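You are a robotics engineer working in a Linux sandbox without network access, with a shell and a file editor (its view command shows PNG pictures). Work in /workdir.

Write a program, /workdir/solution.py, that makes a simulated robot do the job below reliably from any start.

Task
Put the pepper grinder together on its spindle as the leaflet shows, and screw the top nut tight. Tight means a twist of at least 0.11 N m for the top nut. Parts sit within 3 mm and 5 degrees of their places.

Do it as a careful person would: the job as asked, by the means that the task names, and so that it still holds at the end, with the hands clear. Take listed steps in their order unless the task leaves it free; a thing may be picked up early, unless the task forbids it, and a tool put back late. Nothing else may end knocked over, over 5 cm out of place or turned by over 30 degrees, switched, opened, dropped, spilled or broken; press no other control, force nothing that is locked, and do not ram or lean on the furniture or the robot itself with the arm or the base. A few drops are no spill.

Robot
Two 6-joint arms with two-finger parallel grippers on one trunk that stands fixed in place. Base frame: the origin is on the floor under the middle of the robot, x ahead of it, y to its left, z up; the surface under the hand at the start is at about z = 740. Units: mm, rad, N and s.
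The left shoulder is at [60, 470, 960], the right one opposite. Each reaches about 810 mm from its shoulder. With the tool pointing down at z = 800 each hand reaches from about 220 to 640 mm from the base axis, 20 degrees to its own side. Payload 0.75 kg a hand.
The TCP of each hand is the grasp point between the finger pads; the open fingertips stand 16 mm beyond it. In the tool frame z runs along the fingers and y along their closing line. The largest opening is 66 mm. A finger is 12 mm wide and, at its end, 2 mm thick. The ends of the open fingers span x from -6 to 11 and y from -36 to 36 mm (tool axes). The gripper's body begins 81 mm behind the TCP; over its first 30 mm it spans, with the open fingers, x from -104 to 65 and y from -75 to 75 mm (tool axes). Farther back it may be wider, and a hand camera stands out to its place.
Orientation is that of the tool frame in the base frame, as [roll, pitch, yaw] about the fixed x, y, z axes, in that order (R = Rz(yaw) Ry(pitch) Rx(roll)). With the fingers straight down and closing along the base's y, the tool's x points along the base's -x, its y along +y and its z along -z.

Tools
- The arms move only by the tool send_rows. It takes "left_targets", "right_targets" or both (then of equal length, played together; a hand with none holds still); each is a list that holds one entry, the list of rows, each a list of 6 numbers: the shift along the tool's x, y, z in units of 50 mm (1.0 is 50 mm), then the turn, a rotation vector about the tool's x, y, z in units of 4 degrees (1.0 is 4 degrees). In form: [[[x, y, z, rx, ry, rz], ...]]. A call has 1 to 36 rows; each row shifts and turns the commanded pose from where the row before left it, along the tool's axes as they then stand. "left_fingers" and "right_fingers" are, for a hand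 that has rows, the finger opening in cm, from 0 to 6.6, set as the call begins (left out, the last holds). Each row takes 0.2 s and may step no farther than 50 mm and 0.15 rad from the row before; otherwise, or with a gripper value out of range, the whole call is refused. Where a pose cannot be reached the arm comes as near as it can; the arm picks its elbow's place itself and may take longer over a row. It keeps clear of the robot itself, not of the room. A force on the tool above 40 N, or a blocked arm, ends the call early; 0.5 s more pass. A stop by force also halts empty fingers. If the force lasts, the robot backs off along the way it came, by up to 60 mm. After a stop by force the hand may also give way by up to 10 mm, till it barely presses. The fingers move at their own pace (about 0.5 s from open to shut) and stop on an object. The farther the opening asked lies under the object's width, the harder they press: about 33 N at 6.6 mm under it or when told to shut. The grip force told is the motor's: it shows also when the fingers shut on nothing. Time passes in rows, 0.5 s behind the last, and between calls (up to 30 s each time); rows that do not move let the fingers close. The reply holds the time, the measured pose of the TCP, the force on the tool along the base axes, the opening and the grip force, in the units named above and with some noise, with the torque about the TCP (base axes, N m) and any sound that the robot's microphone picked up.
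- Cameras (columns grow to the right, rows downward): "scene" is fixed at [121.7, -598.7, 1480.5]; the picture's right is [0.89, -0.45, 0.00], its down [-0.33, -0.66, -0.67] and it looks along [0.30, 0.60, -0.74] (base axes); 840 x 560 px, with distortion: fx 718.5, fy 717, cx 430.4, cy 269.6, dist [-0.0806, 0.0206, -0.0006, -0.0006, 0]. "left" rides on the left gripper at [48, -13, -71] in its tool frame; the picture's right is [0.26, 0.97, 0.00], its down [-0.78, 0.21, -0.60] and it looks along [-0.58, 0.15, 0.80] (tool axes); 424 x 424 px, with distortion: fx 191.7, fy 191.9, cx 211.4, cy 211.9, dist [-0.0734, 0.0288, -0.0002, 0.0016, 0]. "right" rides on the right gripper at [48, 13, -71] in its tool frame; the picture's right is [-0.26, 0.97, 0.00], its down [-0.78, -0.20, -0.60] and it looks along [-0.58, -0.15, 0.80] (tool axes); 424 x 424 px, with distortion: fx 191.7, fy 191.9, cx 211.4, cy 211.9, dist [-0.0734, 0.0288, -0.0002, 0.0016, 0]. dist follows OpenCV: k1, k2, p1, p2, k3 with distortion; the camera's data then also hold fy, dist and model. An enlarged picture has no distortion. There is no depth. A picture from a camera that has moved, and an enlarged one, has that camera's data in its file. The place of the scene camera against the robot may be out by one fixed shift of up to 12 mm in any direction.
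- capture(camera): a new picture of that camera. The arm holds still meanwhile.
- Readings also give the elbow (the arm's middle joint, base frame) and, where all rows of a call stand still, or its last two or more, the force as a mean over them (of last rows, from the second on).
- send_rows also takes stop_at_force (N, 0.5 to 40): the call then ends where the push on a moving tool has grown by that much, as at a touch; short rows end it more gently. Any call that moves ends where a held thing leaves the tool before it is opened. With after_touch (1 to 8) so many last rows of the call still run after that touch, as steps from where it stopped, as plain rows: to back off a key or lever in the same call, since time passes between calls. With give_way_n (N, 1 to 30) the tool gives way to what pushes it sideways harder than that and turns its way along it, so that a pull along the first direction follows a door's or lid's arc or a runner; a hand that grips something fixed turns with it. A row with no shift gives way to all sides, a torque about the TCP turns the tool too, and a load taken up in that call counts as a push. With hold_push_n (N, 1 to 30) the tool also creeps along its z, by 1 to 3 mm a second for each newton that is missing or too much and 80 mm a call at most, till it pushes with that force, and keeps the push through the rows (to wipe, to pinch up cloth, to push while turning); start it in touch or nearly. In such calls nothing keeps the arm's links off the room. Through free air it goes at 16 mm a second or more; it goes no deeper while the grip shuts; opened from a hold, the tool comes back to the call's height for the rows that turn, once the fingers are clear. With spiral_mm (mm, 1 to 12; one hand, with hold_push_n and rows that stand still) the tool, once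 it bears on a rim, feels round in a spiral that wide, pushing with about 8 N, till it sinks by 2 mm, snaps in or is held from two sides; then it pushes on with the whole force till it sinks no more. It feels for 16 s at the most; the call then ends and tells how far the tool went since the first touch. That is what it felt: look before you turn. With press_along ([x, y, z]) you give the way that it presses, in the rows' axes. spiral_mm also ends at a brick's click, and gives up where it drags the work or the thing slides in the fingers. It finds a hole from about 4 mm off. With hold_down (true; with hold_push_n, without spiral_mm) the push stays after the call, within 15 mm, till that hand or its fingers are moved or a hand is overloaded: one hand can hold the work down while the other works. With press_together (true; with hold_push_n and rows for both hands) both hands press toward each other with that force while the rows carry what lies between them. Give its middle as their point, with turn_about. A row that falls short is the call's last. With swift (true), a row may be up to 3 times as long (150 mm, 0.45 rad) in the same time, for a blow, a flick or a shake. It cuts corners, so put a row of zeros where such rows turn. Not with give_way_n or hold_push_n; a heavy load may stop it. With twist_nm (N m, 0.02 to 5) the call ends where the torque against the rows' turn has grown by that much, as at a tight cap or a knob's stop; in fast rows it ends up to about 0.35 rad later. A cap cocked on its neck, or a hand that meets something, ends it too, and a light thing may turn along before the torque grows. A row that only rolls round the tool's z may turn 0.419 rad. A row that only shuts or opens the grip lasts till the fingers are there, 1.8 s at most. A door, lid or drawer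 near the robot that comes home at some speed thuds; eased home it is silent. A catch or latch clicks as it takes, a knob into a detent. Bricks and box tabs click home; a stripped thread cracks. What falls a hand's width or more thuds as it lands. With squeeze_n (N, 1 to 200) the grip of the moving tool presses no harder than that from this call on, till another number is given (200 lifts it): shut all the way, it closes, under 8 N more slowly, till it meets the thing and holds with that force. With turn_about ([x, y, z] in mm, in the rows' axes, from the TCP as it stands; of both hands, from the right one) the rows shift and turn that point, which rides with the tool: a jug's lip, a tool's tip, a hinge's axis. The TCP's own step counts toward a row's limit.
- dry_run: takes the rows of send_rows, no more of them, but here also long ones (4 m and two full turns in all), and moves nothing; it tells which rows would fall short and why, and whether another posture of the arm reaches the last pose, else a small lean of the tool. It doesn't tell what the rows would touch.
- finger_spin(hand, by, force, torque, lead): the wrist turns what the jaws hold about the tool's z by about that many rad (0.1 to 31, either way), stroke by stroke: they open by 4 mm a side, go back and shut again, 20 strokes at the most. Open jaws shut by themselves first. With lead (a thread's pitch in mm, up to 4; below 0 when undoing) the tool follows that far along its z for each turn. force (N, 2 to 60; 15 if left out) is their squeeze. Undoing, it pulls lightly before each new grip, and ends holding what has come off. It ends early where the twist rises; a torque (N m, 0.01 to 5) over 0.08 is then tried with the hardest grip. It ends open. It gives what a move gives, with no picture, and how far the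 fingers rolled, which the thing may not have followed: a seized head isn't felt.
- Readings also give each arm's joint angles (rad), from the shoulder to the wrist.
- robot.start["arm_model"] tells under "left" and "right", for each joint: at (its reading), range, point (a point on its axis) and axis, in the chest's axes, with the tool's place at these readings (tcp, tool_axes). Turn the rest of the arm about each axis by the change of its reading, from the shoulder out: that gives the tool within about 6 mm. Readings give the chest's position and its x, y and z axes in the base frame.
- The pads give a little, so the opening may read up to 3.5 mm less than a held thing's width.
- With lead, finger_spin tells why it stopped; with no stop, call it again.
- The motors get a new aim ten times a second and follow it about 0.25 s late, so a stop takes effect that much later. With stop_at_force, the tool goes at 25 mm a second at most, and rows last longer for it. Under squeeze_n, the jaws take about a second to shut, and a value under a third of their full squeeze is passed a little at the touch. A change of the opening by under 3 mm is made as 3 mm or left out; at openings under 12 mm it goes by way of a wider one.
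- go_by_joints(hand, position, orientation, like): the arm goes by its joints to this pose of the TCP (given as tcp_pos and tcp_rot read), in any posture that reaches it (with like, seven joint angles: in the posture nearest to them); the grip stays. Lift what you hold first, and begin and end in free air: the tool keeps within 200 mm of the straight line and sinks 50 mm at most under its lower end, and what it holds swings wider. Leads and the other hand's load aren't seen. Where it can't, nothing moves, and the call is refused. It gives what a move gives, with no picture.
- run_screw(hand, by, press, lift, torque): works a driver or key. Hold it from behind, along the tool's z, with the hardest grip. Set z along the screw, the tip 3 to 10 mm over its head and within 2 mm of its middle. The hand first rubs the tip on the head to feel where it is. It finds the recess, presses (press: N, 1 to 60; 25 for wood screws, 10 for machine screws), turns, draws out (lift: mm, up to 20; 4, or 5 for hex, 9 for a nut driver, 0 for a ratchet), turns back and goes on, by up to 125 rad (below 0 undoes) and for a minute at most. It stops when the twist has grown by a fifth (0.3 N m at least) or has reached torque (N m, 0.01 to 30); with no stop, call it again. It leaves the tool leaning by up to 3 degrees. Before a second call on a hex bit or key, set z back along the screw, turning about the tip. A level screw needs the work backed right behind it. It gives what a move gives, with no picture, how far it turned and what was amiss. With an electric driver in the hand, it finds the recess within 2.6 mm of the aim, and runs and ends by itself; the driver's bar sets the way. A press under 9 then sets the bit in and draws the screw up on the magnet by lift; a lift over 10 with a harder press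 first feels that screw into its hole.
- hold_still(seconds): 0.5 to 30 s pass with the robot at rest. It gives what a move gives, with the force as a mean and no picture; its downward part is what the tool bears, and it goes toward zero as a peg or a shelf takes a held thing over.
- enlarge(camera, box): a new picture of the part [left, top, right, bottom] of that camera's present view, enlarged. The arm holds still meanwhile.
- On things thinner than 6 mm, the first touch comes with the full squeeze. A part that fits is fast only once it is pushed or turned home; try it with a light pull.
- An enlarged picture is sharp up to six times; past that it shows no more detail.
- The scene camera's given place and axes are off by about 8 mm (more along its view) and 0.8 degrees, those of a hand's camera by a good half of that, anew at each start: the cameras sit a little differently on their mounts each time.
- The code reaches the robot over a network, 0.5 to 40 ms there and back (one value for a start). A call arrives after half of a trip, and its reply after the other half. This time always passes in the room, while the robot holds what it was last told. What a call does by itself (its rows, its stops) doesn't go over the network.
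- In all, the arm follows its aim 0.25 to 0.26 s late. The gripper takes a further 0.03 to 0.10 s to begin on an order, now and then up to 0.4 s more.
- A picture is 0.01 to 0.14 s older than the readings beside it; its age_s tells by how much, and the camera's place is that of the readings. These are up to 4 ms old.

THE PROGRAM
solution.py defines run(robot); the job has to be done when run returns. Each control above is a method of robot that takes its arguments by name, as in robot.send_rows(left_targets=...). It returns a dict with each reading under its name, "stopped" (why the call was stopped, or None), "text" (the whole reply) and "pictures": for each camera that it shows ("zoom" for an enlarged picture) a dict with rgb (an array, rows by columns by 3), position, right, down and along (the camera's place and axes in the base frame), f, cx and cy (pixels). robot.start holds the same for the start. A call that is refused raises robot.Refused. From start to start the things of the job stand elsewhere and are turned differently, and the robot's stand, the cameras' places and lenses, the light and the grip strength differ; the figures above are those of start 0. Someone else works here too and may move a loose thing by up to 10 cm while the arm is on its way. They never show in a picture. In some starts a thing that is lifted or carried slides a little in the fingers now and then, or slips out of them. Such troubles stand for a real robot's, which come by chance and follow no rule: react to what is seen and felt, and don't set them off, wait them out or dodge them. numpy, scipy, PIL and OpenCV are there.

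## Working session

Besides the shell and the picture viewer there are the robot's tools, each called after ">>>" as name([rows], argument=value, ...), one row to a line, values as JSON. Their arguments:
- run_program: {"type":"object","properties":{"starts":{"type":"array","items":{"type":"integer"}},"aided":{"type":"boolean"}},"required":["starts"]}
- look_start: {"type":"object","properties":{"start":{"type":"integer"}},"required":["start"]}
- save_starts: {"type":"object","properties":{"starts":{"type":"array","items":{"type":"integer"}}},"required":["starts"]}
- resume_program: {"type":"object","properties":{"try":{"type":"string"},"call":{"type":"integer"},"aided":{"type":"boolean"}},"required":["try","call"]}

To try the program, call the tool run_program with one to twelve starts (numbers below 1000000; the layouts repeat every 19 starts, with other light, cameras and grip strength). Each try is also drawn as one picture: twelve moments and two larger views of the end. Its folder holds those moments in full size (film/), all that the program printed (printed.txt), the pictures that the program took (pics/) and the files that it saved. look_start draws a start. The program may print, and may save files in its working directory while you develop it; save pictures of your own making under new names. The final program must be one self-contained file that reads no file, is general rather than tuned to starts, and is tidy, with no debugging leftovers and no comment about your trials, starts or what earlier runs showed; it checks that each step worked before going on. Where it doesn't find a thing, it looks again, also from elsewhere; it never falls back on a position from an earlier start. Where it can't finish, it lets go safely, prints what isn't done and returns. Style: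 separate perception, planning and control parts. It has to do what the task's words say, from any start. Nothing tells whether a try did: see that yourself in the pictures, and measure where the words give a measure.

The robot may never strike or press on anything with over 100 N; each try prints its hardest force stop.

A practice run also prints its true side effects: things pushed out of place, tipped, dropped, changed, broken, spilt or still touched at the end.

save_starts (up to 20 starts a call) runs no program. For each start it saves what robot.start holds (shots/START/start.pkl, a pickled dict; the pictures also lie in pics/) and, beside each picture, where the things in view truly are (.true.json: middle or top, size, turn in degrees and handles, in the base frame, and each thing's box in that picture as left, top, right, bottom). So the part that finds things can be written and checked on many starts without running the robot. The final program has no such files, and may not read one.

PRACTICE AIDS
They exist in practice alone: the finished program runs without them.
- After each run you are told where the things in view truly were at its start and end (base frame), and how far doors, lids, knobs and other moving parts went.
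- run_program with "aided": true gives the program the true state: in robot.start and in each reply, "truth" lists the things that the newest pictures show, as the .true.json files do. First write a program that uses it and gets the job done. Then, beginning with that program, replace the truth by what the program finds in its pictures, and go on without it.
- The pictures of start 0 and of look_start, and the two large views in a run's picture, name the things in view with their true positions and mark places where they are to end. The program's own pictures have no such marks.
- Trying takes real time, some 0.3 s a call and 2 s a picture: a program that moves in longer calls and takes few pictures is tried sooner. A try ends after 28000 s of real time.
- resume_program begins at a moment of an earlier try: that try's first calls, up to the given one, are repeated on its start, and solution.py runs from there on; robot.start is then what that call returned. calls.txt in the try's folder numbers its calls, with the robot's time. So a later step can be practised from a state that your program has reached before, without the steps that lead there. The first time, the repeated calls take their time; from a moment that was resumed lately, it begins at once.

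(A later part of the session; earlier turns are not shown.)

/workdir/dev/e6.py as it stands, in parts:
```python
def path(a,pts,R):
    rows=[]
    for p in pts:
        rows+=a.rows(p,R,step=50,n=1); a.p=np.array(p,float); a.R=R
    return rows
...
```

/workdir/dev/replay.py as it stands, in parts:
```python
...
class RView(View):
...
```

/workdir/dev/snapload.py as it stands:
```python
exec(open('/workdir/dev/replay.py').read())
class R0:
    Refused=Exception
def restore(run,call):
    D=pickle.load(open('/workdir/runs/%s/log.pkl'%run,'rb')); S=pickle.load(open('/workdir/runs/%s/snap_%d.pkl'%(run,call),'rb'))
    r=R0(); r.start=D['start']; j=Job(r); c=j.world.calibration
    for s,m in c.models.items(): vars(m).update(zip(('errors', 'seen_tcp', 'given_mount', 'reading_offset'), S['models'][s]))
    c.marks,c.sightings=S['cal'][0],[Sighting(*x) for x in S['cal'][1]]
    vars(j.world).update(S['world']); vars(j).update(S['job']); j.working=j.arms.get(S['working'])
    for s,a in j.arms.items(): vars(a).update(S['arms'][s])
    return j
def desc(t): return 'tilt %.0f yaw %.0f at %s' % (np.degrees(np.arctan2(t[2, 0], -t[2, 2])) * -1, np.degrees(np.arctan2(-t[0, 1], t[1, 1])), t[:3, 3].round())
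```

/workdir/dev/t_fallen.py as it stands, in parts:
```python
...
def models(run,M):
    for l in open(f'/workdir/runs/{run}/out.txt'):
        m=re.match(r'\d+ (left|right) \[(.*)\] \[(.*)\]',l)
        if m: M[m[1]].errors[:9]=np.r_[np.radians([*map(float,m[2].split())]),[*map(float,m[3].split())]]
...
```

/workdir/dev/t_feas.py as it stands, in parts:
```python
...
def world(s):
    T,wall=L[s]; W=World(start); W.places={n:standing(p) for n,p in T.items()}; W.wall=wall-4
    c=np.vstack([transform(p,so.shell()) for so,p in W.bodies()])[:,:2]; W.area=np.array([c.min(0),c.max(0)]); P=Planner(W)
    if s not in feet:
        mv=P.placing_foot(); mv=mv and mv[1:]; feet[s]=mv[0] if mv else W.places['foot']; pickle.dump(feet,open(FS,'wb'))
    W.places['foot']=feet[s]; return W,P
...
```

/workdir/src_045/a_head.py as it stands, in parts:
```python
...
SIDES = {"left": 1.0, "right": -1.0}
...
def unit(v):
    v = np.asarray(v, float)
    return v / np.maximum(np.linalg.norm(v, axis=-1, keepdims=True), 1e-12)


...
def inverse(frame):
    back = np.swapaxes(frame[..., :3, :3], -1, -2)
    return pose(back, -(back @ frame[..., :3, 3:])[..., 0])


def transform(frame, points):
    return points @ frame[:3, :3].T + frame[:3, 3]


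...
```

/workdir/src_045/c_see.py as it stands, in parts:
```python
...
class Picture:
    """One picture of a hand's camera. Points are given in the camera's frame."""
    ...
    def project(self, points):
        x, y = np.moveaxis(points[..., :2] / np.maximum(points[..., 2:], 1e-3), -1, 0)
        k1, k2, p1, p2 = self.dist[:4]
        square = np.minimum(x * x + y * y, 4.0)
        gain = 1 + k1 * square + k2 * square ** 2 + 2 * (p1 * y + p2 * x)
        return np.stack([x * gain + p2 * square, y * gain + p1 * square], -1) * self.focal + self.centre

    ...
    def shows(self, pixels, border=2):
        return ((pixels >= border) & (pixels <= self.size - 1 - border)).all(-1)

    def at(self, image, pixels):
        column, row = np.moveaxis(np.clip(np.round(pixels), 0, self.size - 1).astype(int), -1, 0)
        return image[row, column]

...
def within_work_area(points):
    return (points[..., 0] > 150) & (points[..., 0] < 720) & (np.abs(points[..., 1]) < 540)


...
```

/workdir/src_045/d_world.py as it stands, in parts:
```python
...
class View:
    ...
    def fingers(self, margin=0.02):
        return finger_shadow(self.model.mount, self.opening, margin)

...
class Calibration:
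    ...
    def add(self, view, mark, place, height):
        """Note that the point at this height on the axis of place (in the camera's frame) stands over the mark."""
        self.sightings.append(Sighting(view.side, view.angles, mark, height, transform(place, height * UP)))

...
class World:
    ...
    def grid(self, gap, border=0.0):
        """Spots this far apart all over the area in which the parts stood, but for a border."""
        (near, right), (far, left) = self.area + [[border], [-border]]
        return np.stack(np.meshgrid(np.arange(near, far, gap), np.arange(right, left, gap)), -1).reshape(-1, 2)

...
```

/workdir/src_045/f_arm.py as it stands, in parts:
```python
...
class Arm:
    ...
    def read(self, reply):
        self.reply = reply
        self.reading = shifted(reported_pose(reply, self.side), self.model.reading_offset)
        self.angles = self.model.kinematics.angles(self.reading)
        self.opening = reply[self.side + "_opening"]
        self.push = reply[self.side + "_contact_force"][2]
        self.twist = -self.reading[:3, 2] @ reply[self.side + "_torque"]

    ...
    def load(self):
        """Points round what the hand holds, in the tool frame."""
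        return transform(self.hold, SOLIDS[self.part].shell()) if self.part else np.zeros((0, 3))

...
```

View /workdir/view/wall.png

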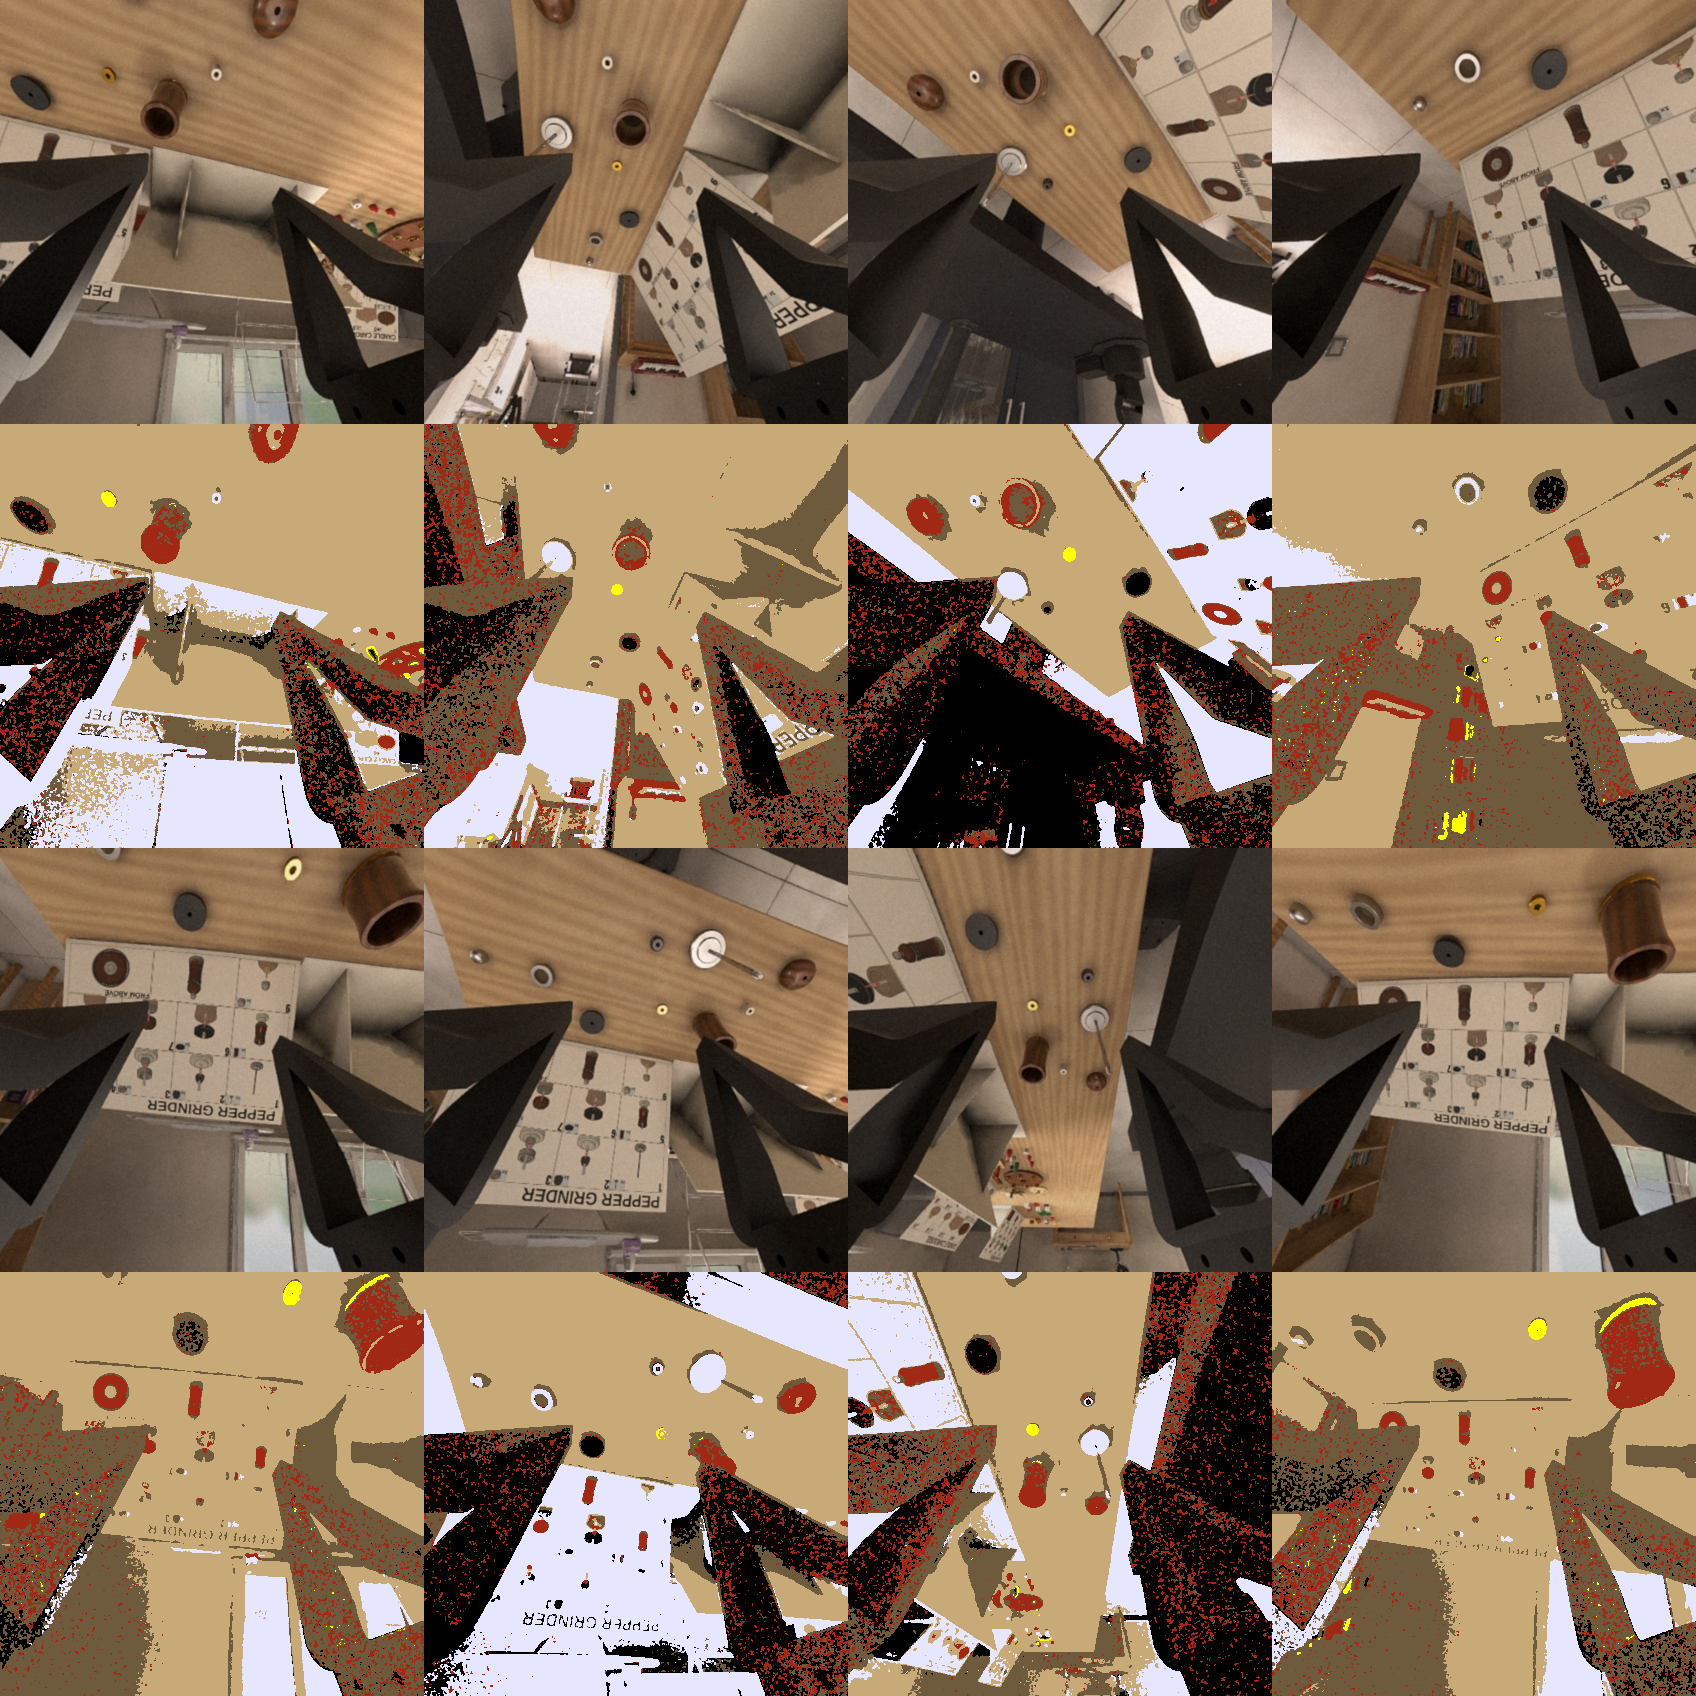

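```bash
cd /workdir && ls runs | awk -F_ '{print $1}' | uniq -c | tail -30 | tr '\n' ' '; ls shots | wc -l; cat > dev/t_wood.py <<'EOF'
exec(open('/workdir/dev/snapload.py').read())
import glob,re
def quick(run, tags=('survey',)):
    call=min(int(re.findall(r'snap_(\d+)',f)[0]) for f in glob.glob('/workdir/runs/%s/snap_*.pkl'%run))
    j=restore(run,call)
    D=pickle.load(open(f'/workdir/runs/{run}/log.pkl','rb')); V=[]; last=D['start']
    for i,l in enumerate(D['log']):
        if 'time_s' in l['r']: last=l['r']
        if l['name']=='capture' and (tags is None or l['tag'] in tags):
            side=l['kw']['camera']; p=dict(l['r']['pictures'][side]); p['rgb']=cv2.imdecode(p['rgb'],cv2.IMREAD_UNCHANGED)
            v=RView(dict(p=p,side=side,i=i,tag=l['tag']),[],j.world.calibration.models[side],last[side+'_opening']); V.append(v)
    return j,V,D
def feats(pic):
    red, green, blue = np.moveaxis(np.log(cv2.GaussianBlur(pic.rgb, (0, 0), 0.6) + 12), -1, 0)
    return np.stack([red - blue, red - green - 0.43 * (red - blue), (red + green + blue) / 3],-1)
def geo(j,v,F,pts):
    local=transform(inverse(v.camera),pts); px=v.wide.project(local)
    ok=v.wide.shows(px)&(unit(local)[:,2]>0.6)&~v.fingers(0.05)(local)
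    return np.median(v.wide.at(F,px[ok]),0) if ok.sum()>30 else np.full(3,np.nan)
if __name__=='__main__':
  for run in sys.argv[1:]:
    run=os.path.basename(run)
    j,V,D=quick(run)
    g=j.world.grid(8); pts=np.c_[g,np.full(len(g),740.)]
    out=run
    for side in SIDES:
        R=[];O=[]
        for v in V:
            if v.side!=side: continue
            F=feats(v.wide); R.append(geo(j,v,F,pts))
            w=(F[...,0]>.25)&(F[...,0]<.55)&(abs(F[...,1])<.07)&(F[...,2]>4.45)
            O.append(np.median(F[w],0) if w.any() else np.zeros(3))
        R=np.array(R);O=np.array(O)
        out+=' | %s warm %.2f-%.2f hue %.3f..%.3f light %.2f-%.2f err %.2f %.2f'%(side[0],np.nanmin(R[:,0]),np.nanmax(R[:,0]),np.nanmin(R[:,1]),np.nanmax(R[:,1]),np.nanmin(R[:,2]),np.nanmax(R[:,2]),np.nanmax(abs(R-O)[:,0]),np.nanmax(abs(R-O)[:,2]))
    print(out,flush=True)
EOF
time python3 dev/t_wood.py runs/04[2-7]_start*
```

```text
      1 018       6 019       5 020       4 021       1 022       1 023       4 024      12 025       1 026       6 027       6 028       6 029       6 030       2 031       1 032       1 033       1 034       1 035       1 036       1 037       6 038       6 039       8 040       3 041       6 042       8 043       8 044       8 045       8 046       8 047 19
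042_start28 | l warm 0.45-0.49 hue -0.014..-0.009 light 4.89-5.06 err 0.03 0.08 | r warm 0.38-0.39 hue -0.019..-0.015 light 4.81-4.88 err 0.01 0.02
042_start31 | l warm 0.37-0.39 hue -0.009..-0.003 light 4.93-5.10 err 0.02 0.10 | r warm 0.41-0.42 hue -0.005..-0.003 light 4.99-5.10 err 0.01 0.04
042_start35 | l warm 0.41-0.44 hue -0.012..-0.008 light 4.99-5.08 err 0.04 0.08 | r warm 0.36-0.38 hue -0.015..-0.012 light 4.99-5.14 err 0.01 0.03
042_start36 | l warm 0.44-0.47 hue -0.033..-0.029 light 4.95-5.05 err 0.01 0.05 | r warm 0.46-0.48 hue -0.028..-0.024 light 4.94-5.08 err 0.02 0.03
042_start37 | l warm 0.47-0.49 hue -0.025..-0.022 light 4.90-5.08 err 0.02 0.04 | r warm 0.49-0.51 hue -0.016..-0.014 light 4.96-5.11 err 0.04 0.04
042_start39 | l warm 0.39-0.42 hue -0.009..-0.005 light 5.07-5.24 err 0.02 0.06 | r warm 0.40-0.41 hue -0.005..-0.002 light 4.90-5.08 err 0.01 0.02
043_start40 | l warm 0.39-0.41 hue -0.010..-0.006 light 5.03-5.14 err 0.01 0.04 | r warm 0.35-0.37 hue -0.021..-0.018 light 4.85-5.09 err 0.01 0.02
043_start41 | l warm 0.28-0.32 hue -0.026..-0.021 light 4.88-5.00 err 0.03 0.12 | r warm 0.21-0.22 hue -0.035..-0.032 light 4.98-5.09 err 0.12 0.40
043_start42 | l warm 0.36-0.39 hue -0.041..-0.016 light 5.31-5.42 err 0.02 0.04 | r warm 0.34-0.36 hue -0.020..-0.018 light 4.98-5.06 err 0.01 0.03
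043_start43 | l warm 0.34-0.38 hue -0.013..-0.002 light 4.98-5.16 err 0.02 0.05 | r warm 0.37-0.39 hue -0.004..-0.000 light 4.93-5.06 err 0.01 0.01
043_start44 | l warm 0.39-0.43 hue -0.012..-0.004 light 4.95-5.24 err 0.02 0.08 | r warm 0.42-0.44 hue -0.018..-0.015 light 4.88-5.06 err 0.02 0.01
043_start45 | l warm 0.32-0.35 hue -0.022..-0.020 light 5.05-5.14 err 0.01 0.05 | r warm 0.44-0.46 hue 0.011..0.014 light 4.92-5.09 err 0.01 0.06
043_start46 | l warm 0.32-0.36 hue -0.023..-0.018 light 4.99-5.07 err 0.02 0.08 | r warm 0.39-0.41 hue -0.016..-0.014 light 5.04-5.16 err 0.00 0.01
043_start47 | l warm 0.43-0.46 hue 0.011..0.016 light 5.14-5.25 err 0.03 0.06 | r warm 0.35-0.37 hue -0.006..-0.005 light 4.99-5.15 err 0.01 0.02
044_start48 | l warm 0.33-0.36 hue -0.020..-0.016 light 4.98-5.16 err 0.01 0.03 | r warm 0.39-0.41 hue -0.008..-0.004 light 4.92-5.01 err 0.01 0.01
044_start49 | l warm 0.36-0.38 hue -0.015..-0.010 light 5.06-5.14 err 0.01 0.05 | r warm 0.23-0.25 hue -0.037..-0.034 light 5.00-5.12 err 0.05 0.28
044_start50 | l warm 0.50-0.53 hue -0.023..-0.016 light 4.77-5.03 err 0.05 0.08 | r warm 0.44-0.45 hue -0.016..-0.013 light 4.79-4.94 err 0.01 0.05
044_start51 | l warm 0.45-0.49 hue -0.037..-0.032 light 4.73-4.84 err 0.03 0.07 | r warm 0.46-0.47 hue -0.030..-0.026 light 4.99-5.09 err 0.01 0.01
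044_start52 | l warm 0.40-0.42 hue -0.007..-0.004 light 4.98-5.12 err 0.01 0.03 | r warm 0.30-0.32 hue -0.018..-0.015 light 5.04-5.16 err 0.01 0.02
044_start53 | l warm 0.41-0.43 hue -0.037..-0.032 light 4.83-4.94 err 0.02 0.04 | r warm 0.43-0.44 hue -0.024..-0.019 light 4.85-4.94 err 0.01 0.02
044_start54 | l warm 0.44-0.48 hue -0.022..-0.016 light 4.65-4.73 err 0.02 0.07 | r warm 0.46-0.47 hue -0.016..-0.010 light 4.89-5.06 err 0.01 0.03
044_start55 | l warm 0.43-0.46 hue -0.023..-0.020 light 5.02-5.15 err 0.01 0.06 | r warm 0.42-0.45 hue -0.018..-0.015 light 5.06-5.17 err 0.01 0.04
045_start53 | l warm 0.41-0.43 hue -0.037..-0.031 light 4.83-4.92 err 0.02 0.04 | r warm 0.43-0.44 hue -0.024..-0.018 light 4.81-5.00 err 0.01 0.03
045_start56 | l warm 0.38-0.40 hue 0.001..0.003 light 4.86-4.99 err 0.01 0.05 | r warm 0.39-0.41 hue 0.008..0.012 light 4.73-4.89 err 0.01 0.03
045_start57 | l warm 0.44-0.47 hue 0.017..0.023 light 4.75-4.84 err 0.04 0.19 | r warm 0.37-0.38 hue -0.026..-0.023 light 4.71-4.86 err 0.01 0.02
045_start58 | l warm 0.37-0.39 hue -0.029..-0.025 light 5.06-5.15 err 0.02 0.08 | r warm 0.33-0.35 hue -0.029..-0.027 light 4.91-5.01 err 0.01 0.02
045_start59 | l warm 0.32-0.34 hue -0.011..-0.008 light 5.29-5.39 err 0.01 0.03 | r warm 0.33-0.34 hue 0.004..0.008 light 5.15-5.25 err 0.01 0.03
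045_start60 | l warm 0.36-0.40 hue -0.010..-0.005 light 4.92-5.08 err 0.03 0.06 | r warm 0.38-0.40 hue -0.003..-0.000 light 4.81-5.00 err 0.01 0.02
045_start61 | l warm 0.29-0.32 hue -0.008..-0.004 light 5.02-5.16 err 0.03 0.07 | r warm 0.35-0.37 hue 0.006..0.007 light 5.09-5.17 err 0.01 0.03
045_start62 | l warm 0.46-0.50 hue -0.011..-0.004 light 5.11-5.22 err 0.04 0.04 | r warm 0.42-0.43 hue -0.009..-0.006 light 4.99-5.11 err 0.01 0.02
046_start63 | l warm 0.34-0.36 hue -0.008..-0.004 light 4.93-5.06 err 0.02 0.08 | r warm 0.37-0.40 hue -0.002..0.001 light 4.79-4.90 err 0.01 0.02
046_start64 | l warm 0.39-0.41 hue -0.024..-0.020 light 4.83-4.98 err 0.02 0.06 | r warm 0.36-0.38 hue -0.033..-0.029 light 4.77-4.87 err 0.01 0.04
046_start65 | l warm 0.38-0.40 hue -0.025..-0.023 light 4.95-5.11 err 0.03 0.10 | r warm 0.36-0.39 hue -0.028..-0.023 light 5.02-5.23 err 0.01 0.02
046_start66 | l warm 0.34-0.37 hue -0.010..-0.005 light 4.93-5.08 err 0.02 0.08 | r warm 0.33-0.34 hue -0.016..-0.014 light 4.96-5.07 err 0.01 0.01
046_start67 | l warm 0.31-0.33 hue -0.025..-0.023 light 4.95-5.06 err 0.01 0.07 | r warm 0.42-0.44 hue 0.003..0.007 light 5.11-5.22 err 0.01 0.02
046_start68 | l warm 0.50-0.52 hue -0.006..-0.002 light 4.98-5.07 err 0.03 0.05 | r warm 0.46-0.47 hue -0.024..-0.023 light 5.11-5.25 err 0.02 0.03
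046_start69 | l warm 0.34-0.37 hue -0.020..-0.011 light 5.06-5.16 err 0.02 0.10 | r warm 0.32-0.34 hue -0.024..-0.021 light 5.00-5.14 err 0.01 0.03
046_start70 | l warm 0.41-0.45 hue -0.008..-0.001 light 5.20-5.32 err 0.06 0.05 | r warm 0.44-0.45 hue -0.005..-0.002 light 5.01-5.17 err 0.00 0.03
047_start71 | l warm 0.36-0.38 hue 0.002..0.005 light 4.96-5.12 err 0.01 0.04 | r warm 0.35-0.37 hue -0.020..-0.017 light 4.95-5.12 err 0.01 0.03
047_start72 | l warm 0.47-0.49 hue -0.014..-0.011 light 4.81-4.98 err 0.03 0.05 | r warm 0.37-0.39 hue -0.028..-0.024 light 4.82-5.03 err 0.01 0.03
047_start73 | l warm 0.35-0.37 hue -0.003..0.001 light 4.91-5.00 err 0.01 0.07 | r warm 0.35-0.38 hue -0.017..-0.013 light 5.00-5.08 err 0.01 0.02
047_start74 | l warm 0.54-0.57 hue 0.001..0.005 light 4.76-4.87 err 0.28 0.08 | r warm 0.53-0.55 hue -0.012..-0.007 light 4.91-5.01 err 0.24 0.16
047_start75 | l warm 0.40-0.42 hue 0.008..0.009 light 5.01-5.10 err 0.02 0.02 | r warm 0.35-0.38 hue -0.016..-0.013 light 5.01-5.16 err 0.01 0.03
047_start76 | l warm 0.37-0.41 hue -0.016..-0.009 light 4.83-4.93 err 0.03 0.15 | r warm 0.39-0.40 hue -0.011..-0.007 light 4.80-4.91 err 0.01 0.02
047_start77 | l warm 0.40-0.43 hue -0.025..-0.021 light 4.88-5.01 err 0.02 0.09 | r warm 0.46-0.48 hue -0.026..-0.023 light 4.93-5.07 err 0.02 0.02
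047_start78 | l warm 0.39-0.41 hue -0.019..-0.016 light 4.79-4.96 err 0.01 0.04 | r warm 0.31-0.33 hue -0.036..-0.033 light 4.85-4.92 err 0.01 0.01
real	0m17.633s
user	0m14.724s
sys	0m2.142s
```

```bash
cd /workdir && cat > dev/t_wood2.py <<'EOF'
__n=__name__; __name__='x'
exec(open('/workdir/dev/t_wood.py').read())
def est(pic):
    F=feats(pic)[::3,::3].reshape(-1,3)
    px=np.stack(np.meshgrid(np.arange(0,424,3),np.arange(0,424,3)),-1).reshape(-1,2)
    rays=pic.rays(px)@pic.reported[:3,:3].T
    pts=pic.reported[:3,3]+rays*((740-pic.reported[2,3])/np.minimum(rays[:,2],-1e-3))[:,None]
    F=F[within_work_area(pts)]
    B=F[(F[:,2]>np.percentile(F[:,2],90)-0.6)]
    w=np.percentile(B[:,0],85)
    W=B[abs(B[:,0]-w)<0.08]
    return np.median(W,0),len(W)/len(B),len(W)
seen=set()
for run in sorted(glob.glob('/workdir/runs/0[2-9]*_start*'))[::-1]:
    run=os.path.basename(run); s=run.split('start')[1]
    if s in seen or not glob.glob('/workdir/runs/%s/snap_*'%run): continue
    try: j,V,D=quick(run)
    except Exception as e: continue
    if not V: continue
    seen.add(s)
    g=j.world.grid(8); pts=np.c_[g,np.full(len(g),740.)]
    out=run
    for side in SIDES:
        R=np.nanmedian([geo(j,v,feats(v.wide),pts) for v in V if v.side==side],0)
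        e,sh,n=est(Picture(D['start']['pictures'][side]))
        out+=' | %s %s share %.2f n %d'%(side[0],(e-R).round(2),sh,n)
    print(out,flush=True)
EOF
time python3 dev/t_wood2.py
```

```text
047_start78 | l [ 0.    0.   -0.04] share 0.71 n 5268 | r [ 0.    0.   -0.03] share 0.60 n 5878
047_start77 | l [-0.01 -0.    0.04] share 0.77 n 7072 | r [-0. -0.  0.] share 0.68 n 6607
047_start76 | l [-0.01 -0.    0.03] share 0.67 n 6117 | r [-0.    0.   -0.02] share 0.51 n 3527
047_start75 | l [ 0.   -0.   -0.07] share 0.75 n 6800 | r [-0.   -0.    0.05] share 0.59 n 5344
047_start74 | l [-0.01 -0.   -0.02] share 0.81 n 4396 | r [0.   0.   0.04] share 0.69 n 6823
047_start73 | l [ 0.   -0.   -0.01] share 0.80 n 6030 | r [-0.    0.   -0.06] share 0.63 n 5754
047_start72 | l [-0.   -0.    0.06] share 0.65 n 6420 | r [ 0.   -0.    0.03] share 0.45 n 3306
047_start71 | l [-0.   -0.    0.01] share 0.74 n 6164 | r [ 0.   -0.   -0.07] share 0.54 n 4088
046_start70 | l [-0.01  0.   -0.05] share 0.54 n 4547 | r [-0.01  0.    0.02] share 0.52 n 2995
046_start69 | l [ 0.   -0.   -0.04] share 0.80 n 5722 | r [-0.    0.   -0.04] share 0.70 n 6761
046_start68 | l [-0.    0.    0.03] share 0.64 n 4310 | r [ 0.   -0.   -0.01] share 0.44 n 3143
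046_start67 | l [ 0.   -0.    0.08] share 0.59 n 4117 | r [ 0.01 -0.    0.05] share 0.59 n 5469
046_start66 | l [-0.    0.   -0.02] share 0.56 n 5237 | r [ 0.01 -0.   -0.  ] share 0.43 n 3686
046_start65 | l [-0.01  0.    0.08] share 0.47 n 4352 | r [ 0.   -0.    0.01] share 0.40 n 3362
046_start64 | l [-0.   -0.    0.07] share 0.73 n 5354 | r [-0.   -0.    0.06] share 0.58 n 5458
046_start63 | l [ 0.01 -0.    0.05] share 0.64 n 6033 | r [ 0.   -0.   -0.04] share 0.54 n 4938
045_start62 | l [-0.   -0.    0.05] share 0.62 n 5906 | r [-0.01  0.   -0.04] share 0.55 n 4319
045_start61 | l [ 0.01 -0.    0.11] share 0.67 n 6196 | r [ 0.01 -0.   -0.06] share 0.57 n 4903
045_start60 | l [ 0.   -0.   -0.08] share 0.52 n 3685 | r [ 0.01 -0.    0.03] share 0.51 n 3694
045_start59 | l [-0.   -0.    0.03] share 0.82 n 5005 | r [-0.    0.   -0.06] share 0.62 n 5995
045_start58 | l [ 0.   -0.    0.02] share 0.76 n 5648 | r [-0.01 -0.    0.02] share 0.63 n 6102
045_start57 | l [-0.01 -0.   -0.02] share 0.69 n 6007 | r [-0.    0.   -0.05] share 0.61 n 4951
045_start56 | l [ 0.   -0.   -0.06] share 0.72 n 5212 | r [ 0.   -0.   -0.03] share 0.57 n 4305
045_start53 | l [-0.01 -0.   -0.01] share 0.62 n 5780 | r [ 0.   -0.   -0.08] share 0.43 n 2934
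044_start55 | l [ 0.   -0.    0.03] share 0.83 n 5993 | r [ 0.01 -0.   -0.08] share 0.60 n 5329
044_start54 | l [ 0.   -0.    0.06] share 0.81 n 6630 | r [ 0.    0.   -0.08] share 0.75 n 7324
044_start52 | l [ 0.   -0.    0.08] share 0.80 n 6203 | r [-0.   -0.    0.01] share 0.59 n 5492
044_start51 | l [-0.01  0.    0.05] share 0.51 n 4500 | r [-0.01  0.   -0.06] share 0.49 n 2816
044_start50 | l [-0.   -0.    0.01] share 0.78 n 6903 | r [-0.    0.    0.03] share 0.66 n 6200
044_start49 | l [-0.01  0.   -0.03] share 0.80 n 5736 | r [-0.   -0.   -0.09] share 0.43 n 3052
044_start48 | l [-0. -0.  0.] share 0.60 n 4683 | r [ 0.   -0.   -0.02] share 0.45 n 3305
043_start47 | l [ 0.   -0.   -0.01] share 0.47 n 3934 | r [ 0.01 -0.   -0.04] share 0.46 n 3793
043_start46 | l [-0.01  0.    0.06] share 0.69 n 6521 | r [ 0.   -0.   -0.08] share 0.39 n 3126
043_start45 | l [-0.01  0.   -0.01] share 0.78 n 4881 | r [-0.   -0.    0.02] share 0.57 n 4355
043_start44 | l [-0.   -0.    0.11] share 0.79 n 7462 | r [-0.   -0.   -0.04] share 0.51 n 4470
043_start43 | l [-0.   -0.   -0.06] share 0.55 n 4044 | r [-0.   -0.   -0.09] share 0.58 n 5085
043_start42 | l [ 0.    0.   -0.01] share 0.60 n 4486 | r [ 0.   -0.   -0.08] share 0.50 n 3602
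043_start41 | l [ 0.   -0.    0.02] share 0.63 n 5792 | r [-0.   -0.    0.11] share 0.57 n 4818
043_start40 | l [-0.   -0.    0.07] share 0.60 n 4474 | r [ 0. -0. -0.] share 0.60 n 5924
042_start39 | l [-0.   -0.    0.04] share 0.78 n 6029 | r [-0.01 -0.    0.02] share 0.58 n 5314
042_start37 | l [ 0.   -0.    0.01] share 0.76 n 6548 | r [-0.   -0.   -0.03] share 0.54 n 4844
042_start36 | l [-0.   -0.   -0.07] share 0.83 n 4466 | r [0.   0.   0.03] share 0.58 n 5141
042_start35 | l [-0.01  0.   -0.13] share 0.75 n 4674 | r [ 0.   -0.   -0.05] share 0.75 n 7310
042_start31 | l [-0.   -0.    0.09] share 0.79 n 5838 | r [0. 0. 0.] share 0.71 n 7060
042_start28 | l [-0.   -0.   -0.02] share 0.45 n 3778 | r [ 0.   -0.    0.03] share 0.44 n 3150
041_start34 | l [-0. -0.  0.] share 0.65 n 6107 | r [-0.   -0.   -0.01] share 0.44 n 2835
041_start33 | l [-0.01 -0.    0.02] share 0.80 n 4987 | r [ 0.   -0.   -0.01] share 0.62 n 6117
041_start32 | l [-0.   -0.    0.09] share 0.53 n 4709 | r [-0.01  0.    0.01] share 0.55 n 3130
040_start30 | l [-0.    0.   -0.02] share 0.72 n 6384 | r [ 0.   -0.   -0.11] share 0.54 n 5076
040_start29 | l [ 0.   -0.    0.07] share 0.58 n 4166 | r [ 0.   -0.   -0.02] share 0.53 n 5104
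040_start26 | l [-0.   -0.   -0.04] share 0.75 n 5453 | r [ 0.    0.   -0.06] share 0.66 n 6264
040_start25 | l [-0.   -0.   -0.04] share 0.62 n 5302 | r [ 0.01 -0.    0.03] share 0.43 n 3052
040_start23 | l [-0.01 -0.    0.06] share 0.52 n 3396 | r [ 0.01 -0.   -0.07] share 0.51 n 4343
040_start21 | l [-0.    0.   -0.06] share 0.64 n 5008 | r [ 0.01  0.   -0.02] share 0.60 n 5862
039_start38 | l [-0.   -0.   -0.11] share 0.70 n 6696 | r [-0.   -0.    0.02] share 0.59 n 4187
039_start27 | l [-0.01 -0.   -0.02] share 0.44 n 3618 | r [-0.   -0.   -0.05] share 0.36 n 2505
039_start24 | l [-0.   -0.   -0.03] share 0.63 n 5674 | r [-0.01  0.    0.03] share 0.52 n 4186
039_start22 | l [ 0.   -0.    0.01] share 0.59 n 5248 | r [ 0.   -0.    0.03] share 0.58 n 4879
039_start16 | l [ 0.   -0.    0.09] share 0.72 n 5522 | r [ 0.   -0.   -0.05] share 0.75 n 7352
039_start15 | l [-0.   -0.   -0.02] share 0.63 n 6054 | r [-0. -0. -0.] share 0.45 n 3544
038_start20 | l [-0.   -0.   -0.05] share 0.76 n 5723 | r [-0.   -0.   -0.06] share 0.68 n 6730
038_start19 | l [-0.01  0.    0.03] share 0.72 n 6865 | r [ 0.   -0.   -0.06] share 0.55 n 4324
038_start18 | l [-0.   -0.    0.01] share 0.66 n 4415 | r [-0.   -0.   -0.02] share 0.56 n 4307
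038_start17 | l [-0.   -0.   -0.08] share 0.77 n 5171 | r [ 0.01 -0.   -0.09] share 0.62 n 5681
030_start8 | l [-0.01  0.    0.  ] share 0.63 n 6036 | r [ 0.   -0.   -0.07] share 0.35 n 2235
030_start6 | l [-0.   -0.   -0.02] share 0.75 n 7052 | r [ 0.   -0.   -0.01] share 0.52 n 4838
030_start2 | l [-0.    0.    0.02] share 0.69 n 4837 | r [-0.   -0.    0.01] share 0.56 n 5312
030_start13 | l [ 0.    0.   -0.03] share 0.52 n 4571 | r [-0.01  0.    0.01] share 0.54 n 3653
030_start12 | l [-0. -0.  0.] share 0.75 n 5392 | r [-0.   -0.    0.03] share 0.68 n 5509
030_start10 | l [ 0.   -0.   -0.05] share 0.56 n 4134 | r [ 0.    0.   -0.01] share 0.59 n 5401
028_start9 | l [-0.01 -0.    0.08] share 0.43 n 3867 | r [ 0.01 -0.   -0.03] share 0.46 n 3820
028_start5 | l [-0.   -0.    0.08] share 0.64 n 5787 | r [ 0.   -0.   -0.03] share 0.54 n 4399
028_start3 | l [-0.   -0.    0.03] share 0.64 n 6157 | r [ 0.    0.   -0.05] share 0.57 n 5006
028_start14 | l [-0.   -0.   -0.01] share 0.79 n 5498 | r [-0.   -0.   -0.04] share 0.65 n 6563
028_start0 | l [-0.01 -0.    0.06] share 0.54 n 4181 | r [ 0.   -0.    0.06] share 0.51 n 3661
real	0m30.350s
user	0m23.155s
sys	0m1.633s
```

```bash
cd /workdir && grep -n "PICKED collar" runs/047_start76/out.txt | cut -c1-200; awk '/PICKED collar/{c++} c==1' runs/047_start76/out.txt | cut -c1-210 | head -60
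```

```text
378:440 PICKED collar right tilt 35 yaw 50 grip at [-1.35  0.34 17.15] axis [-0.57 -0.01 -0.82] ([533.0, 25.0, 765.0], 1)
578:607 PICKED collar left tilt 20 yaw -10 grip at [ 3.13  0.01 15.23] axis [-0.34  0.   -0.94] ([376.0, 7.0, 767.0], 1)
440 PICKED collar right tilt 35 yaw 50 grip at [-1.35  0.34 17.15] axis [-0.57 -0.01 -0.82] ([533.0, 25.0, 765.0], 1)
441       r go rows 14 [480.56  65.89 934.82] miss [ -0.76  -2.6  -13.53] [-1.1  0.6 -0.1] F [-13. -18.  -3.] op 17.4
443     locate measure_hold collar 0.84 [485.78  75.18 919.48] d [ 0.18  0.19 -0.13] tilt 0.2
443     hold [-1.49  0.29 17.4 ] [-34.24  -0.82]
444     locate sight_tip head 0.64 [451.4   97.31 873.58] d [-0.52 -0.63  0.58] tilt 0.1
444       true ('foot', 450, 100, 823, 55, 0) ('nut', 462, -17, 750, 127, 0)
445     locate sight_tip tip 0.78 [451.61  96.76 907.68] d [ 0.19 -0.59  0.1 ] tilt 0.1
446       r go rows 7 [437.66  91.97 926.46] miss [  2.04  -1.77 -22.03] [-1.8  1.3 -0.3] F [16. 20.  3.] op 17.4
448     locate measure_hold collar 0.87 [442.75 100.65 911.46] d [-0.12 -0.19  0.42] tilt 2.8
448     hold [-1.46  0.31 16.89] [-31.53  -0.09]
449     locate sight_tip head 0.64 [451.84  97.12 874.04] d [ 0.43 -0.24  0.46] tilt 0.1
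449       true ('foot', 450, 100, 823, 55, 0) ('nut', 462, -17, 750, 127, 0)
449     locate sight_tip tip 0.82 [451.54  97.39 908.22] d [-0.31  0.25  0.18] tilt 0.1
449   TIP [451.79  97.48 907.67] ([450.0, 100.0, 823.0], 0)
450       r enter rows 6 [447.66  87.26 926.67] miss [  0.66  -1.35 -10.13] [-0.7  0.2 -0.4] F [10. 14.  7.] op 17.4
451       r settle rows 5 [445.69  88.4  926.54] miss [-1.31 -0.2  -2.26] [-0.3  0.6  0. ] F [12. 18.  8.] op 17.4
452       r settle rows 5 [446.93  88.06 923.09] miss [-0.07 -0.55 -5.71] [-0.4  0.2 -0.1] F [10. 13.  2.] op 17.4
453       r settle rows 5 [446.53  88.37 923.21] miss [-0.47 -0.24 -5.59] [-0.5  0.1  0.3] F [10. 16.  2.] op 17.4
454       r settle rows 5 [446.25  87.86 920.2 ] miss [-0.74 -0.75 -8.6 ] [-0.5  0.3 -0.1] F [16. 23.  1.] op 17.4
455       r settle rows 5 [446.48  88.59 931.3 ] miss [-0.51 -0.01  2.5 ] [-0.2  0.1  0.1] F [10. 16.  3.] op 17.4
456       r settle rows 5 [447.33  88.86 927.68] miss [ 0.34  0.25 -1.12] [-0.1 -0.  -0. ] F [13. 17.  1.] op 17.4
458     locate measure_hold collar 0.83 [451.79  98.16 912.8 ] d [0.14 0.26 0.24] tilt 4.3
458     hold [-1.74  0.32 16.78] [-27.19  -0.03]
459       r settle rows 5 [445.97  87.02 940.47] miss [-1.48 -2.32 11.17] [ 0.9 -0.5 -0.1] F [2. 2. 3.] op 17.4
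460       r settle rows 5 [442.96  82.16 911.01] miss [ -4.48  -7.18 -18.29] [-2.4  1.6 -0.1] F [1. 2. 9.] op 17.4
461       r settle rows 5 [443.83  83.44 911.19] miss [ -3.62  -5.9  -18.11] [-1.9  1.3 -0.1] F [-4. -9. -0.] op 17.4
462       r settle rows 5 [445.67  86.32 923.73] miss [-1.77 -3.02 -5.57] [-0.6  0.4  0.2] F [ -6. -11.   2.] op 17.4
463       r settle rows 5 [445.71  86.22 923.92] miss [-1.74 -3.12 -5.38] [-0.5  0.3  0.1] F [ -8. -12.   0.] op 17.4
464       r settle rows 5 [446.16  86.82 929.8 ] miss [-1.29 -2.52  0.5 ] [-0.3 -0.   0.2] F [0. 0. 3.] op 17.4
465       r settle rows 5 [445.67  86.6  922.9 ] miss [-1.78 -2.74 -6.4 ] [-0.3  0.2 -0.5] F [ -8. -12.  -1.] op 17.4
466       r settle rows 5 [443.81  86.24 923.16] miss [-3.64 -3.1  -6.14] [-0.5  0.8 -0.1] F [0. 0. 4.] op 17.4
466   ENTER collar False
467       r  rows 4 [440.34  82.01 921.53] miss [ -4.26  -4.47 -23.78] [-1.7  1.3  0.1] F [10. 14. -2.] op 17.4
468       r  rows 4 [437.24  77.18 942.43] miss [-3.78 -5.11 -8.07] [-0.5  0.4  0.2] F [-0. -2. -4.] op 17.4
469       r  rows 2 [436.11  75.5  948.01] miss [ -2.39  -3.32 -11.34] [-0.8  0.6 -0.4] F [14. 20. -1.] op 17.4
470       r  rows 1 [435.47  74.61 951.11] miss [ -2.28  -3.13 -12.59] [-1.4  0.9 -0.1] F [13. 19.  0.] op 17.4
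471       r go rows 7 [469.42  48.73 932.87] miss [ -2.31  -2.85 -15.78] [-1.2  0.9 -0.2] F [ -8. -10.  -3.] op 17.4
473     locate measure_hold collar 0.32 [472.14  56.42 920.95] d [-1.38 -0.15  4.12] tilt 0.3
473     locate measure_hold collar 0.49 [474.77  58.6  919.02] d [-0.15  0.01  0.44] tilt 5.5
473     locate measure_hold collar 0.48 [474.94  58.87 918.79] d [-0.31 -0.19  0.58] tilt 4.4
473     locate measure_hold collar 0.43 [476.49  60.35 918.53] d [ 1.52  1.47 -0.05] tilt 1.9
473     hold [-3.91  0.2  15.69] [ 9.47 -1.96]
474     locate sight_tip head 0.67 [451.59  97.63 873.42] d [-0.19  0.15  0.42] tilt 0.0
474       true ('foot', 450, 100, 823, 55, 0) ('nut', 462, -17, 750, 127, 0)
475     locate sight_tip tip 0.82 [451.9   97.12 907.69] d [ 0.31 -0.52  0.27] tilt 0.0
476       r go rows 19 [359.56 -27.79 929.7 ] miss [ -0.19  -1.52 -20.94] [-1.9  1.   0. ] F [ 5.  7. -2.] op 17.4
478     locate measure_hold collar 0.50 [360.11 -27.52 912.33] d [-0.07 -0.1   0.31] tilt 2.2
478     locate measure_hold collar 0.74 [359.9  -27.68 912.91] d [-0.47  0.27  1.  ] tilt 1.7
478     locate measure_hold collar 0.74 [359.91 -27.68 912.9 ] d [-0.38  0.15  1.14] tilt 4.0
478     locate measure_hold collar 0.73 [359.92 -27.68 912.87] d [-0.54  0.06  1.44] tilt 8.8
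478     hold [-3.21  0.34 14.91] [15.65  0.3 ]
479     locate sight_tip head 0.65 [450.83  97.47 873.73] d [-0.76 -0.18  0.31] tilt 0.2
479       true ('foot', 450, 100, 823, 55, 0) ('nut', 462, -17, 750, 127, 0)
480     locate sight_tip tip 0.84 [450.71  96.82 907.94] d [-0.16 -0.68  0.21] tilt 0.0
480   TIP [452.19  98.44 906.79] ([450.0, 100.0, 823.0], 0)
481       r enter rows 6 [364.63 -31.47 892.32] miss [ -88.38 -130.5   -45.19] [-0.9  0.6 -0.1] F [3. 4. 1.] op 17.4
482       r settle rows 5 [359.33 -36.78 871.79] miss [ -93.69 -135.82  -57.73] [-4.   2.7  0. ] F [ 6.  8. -0.] op 17.4
483       r settle rows 5 [364.81 -27.22 902.36] miss [ -88.21 -126.26  -27.15] [ 0.6 -0.2  0.1] F [ -7. -12.   0.] op 17.4
484       r settle rows 5 [364.52 -27.83 898.39] miss [ -88.49 -126.86  -31.12] [ 0.1  0.1 -0.3] F [1. 2. 3.] op 17.4
485       r settle rows 5 [364.15 -28.57 894.1 ] miss [ -88.86 -127.6   -35.41] [-0.1  0.2 -0.2] F [ -6. -10.  -1.] op 17.4
```

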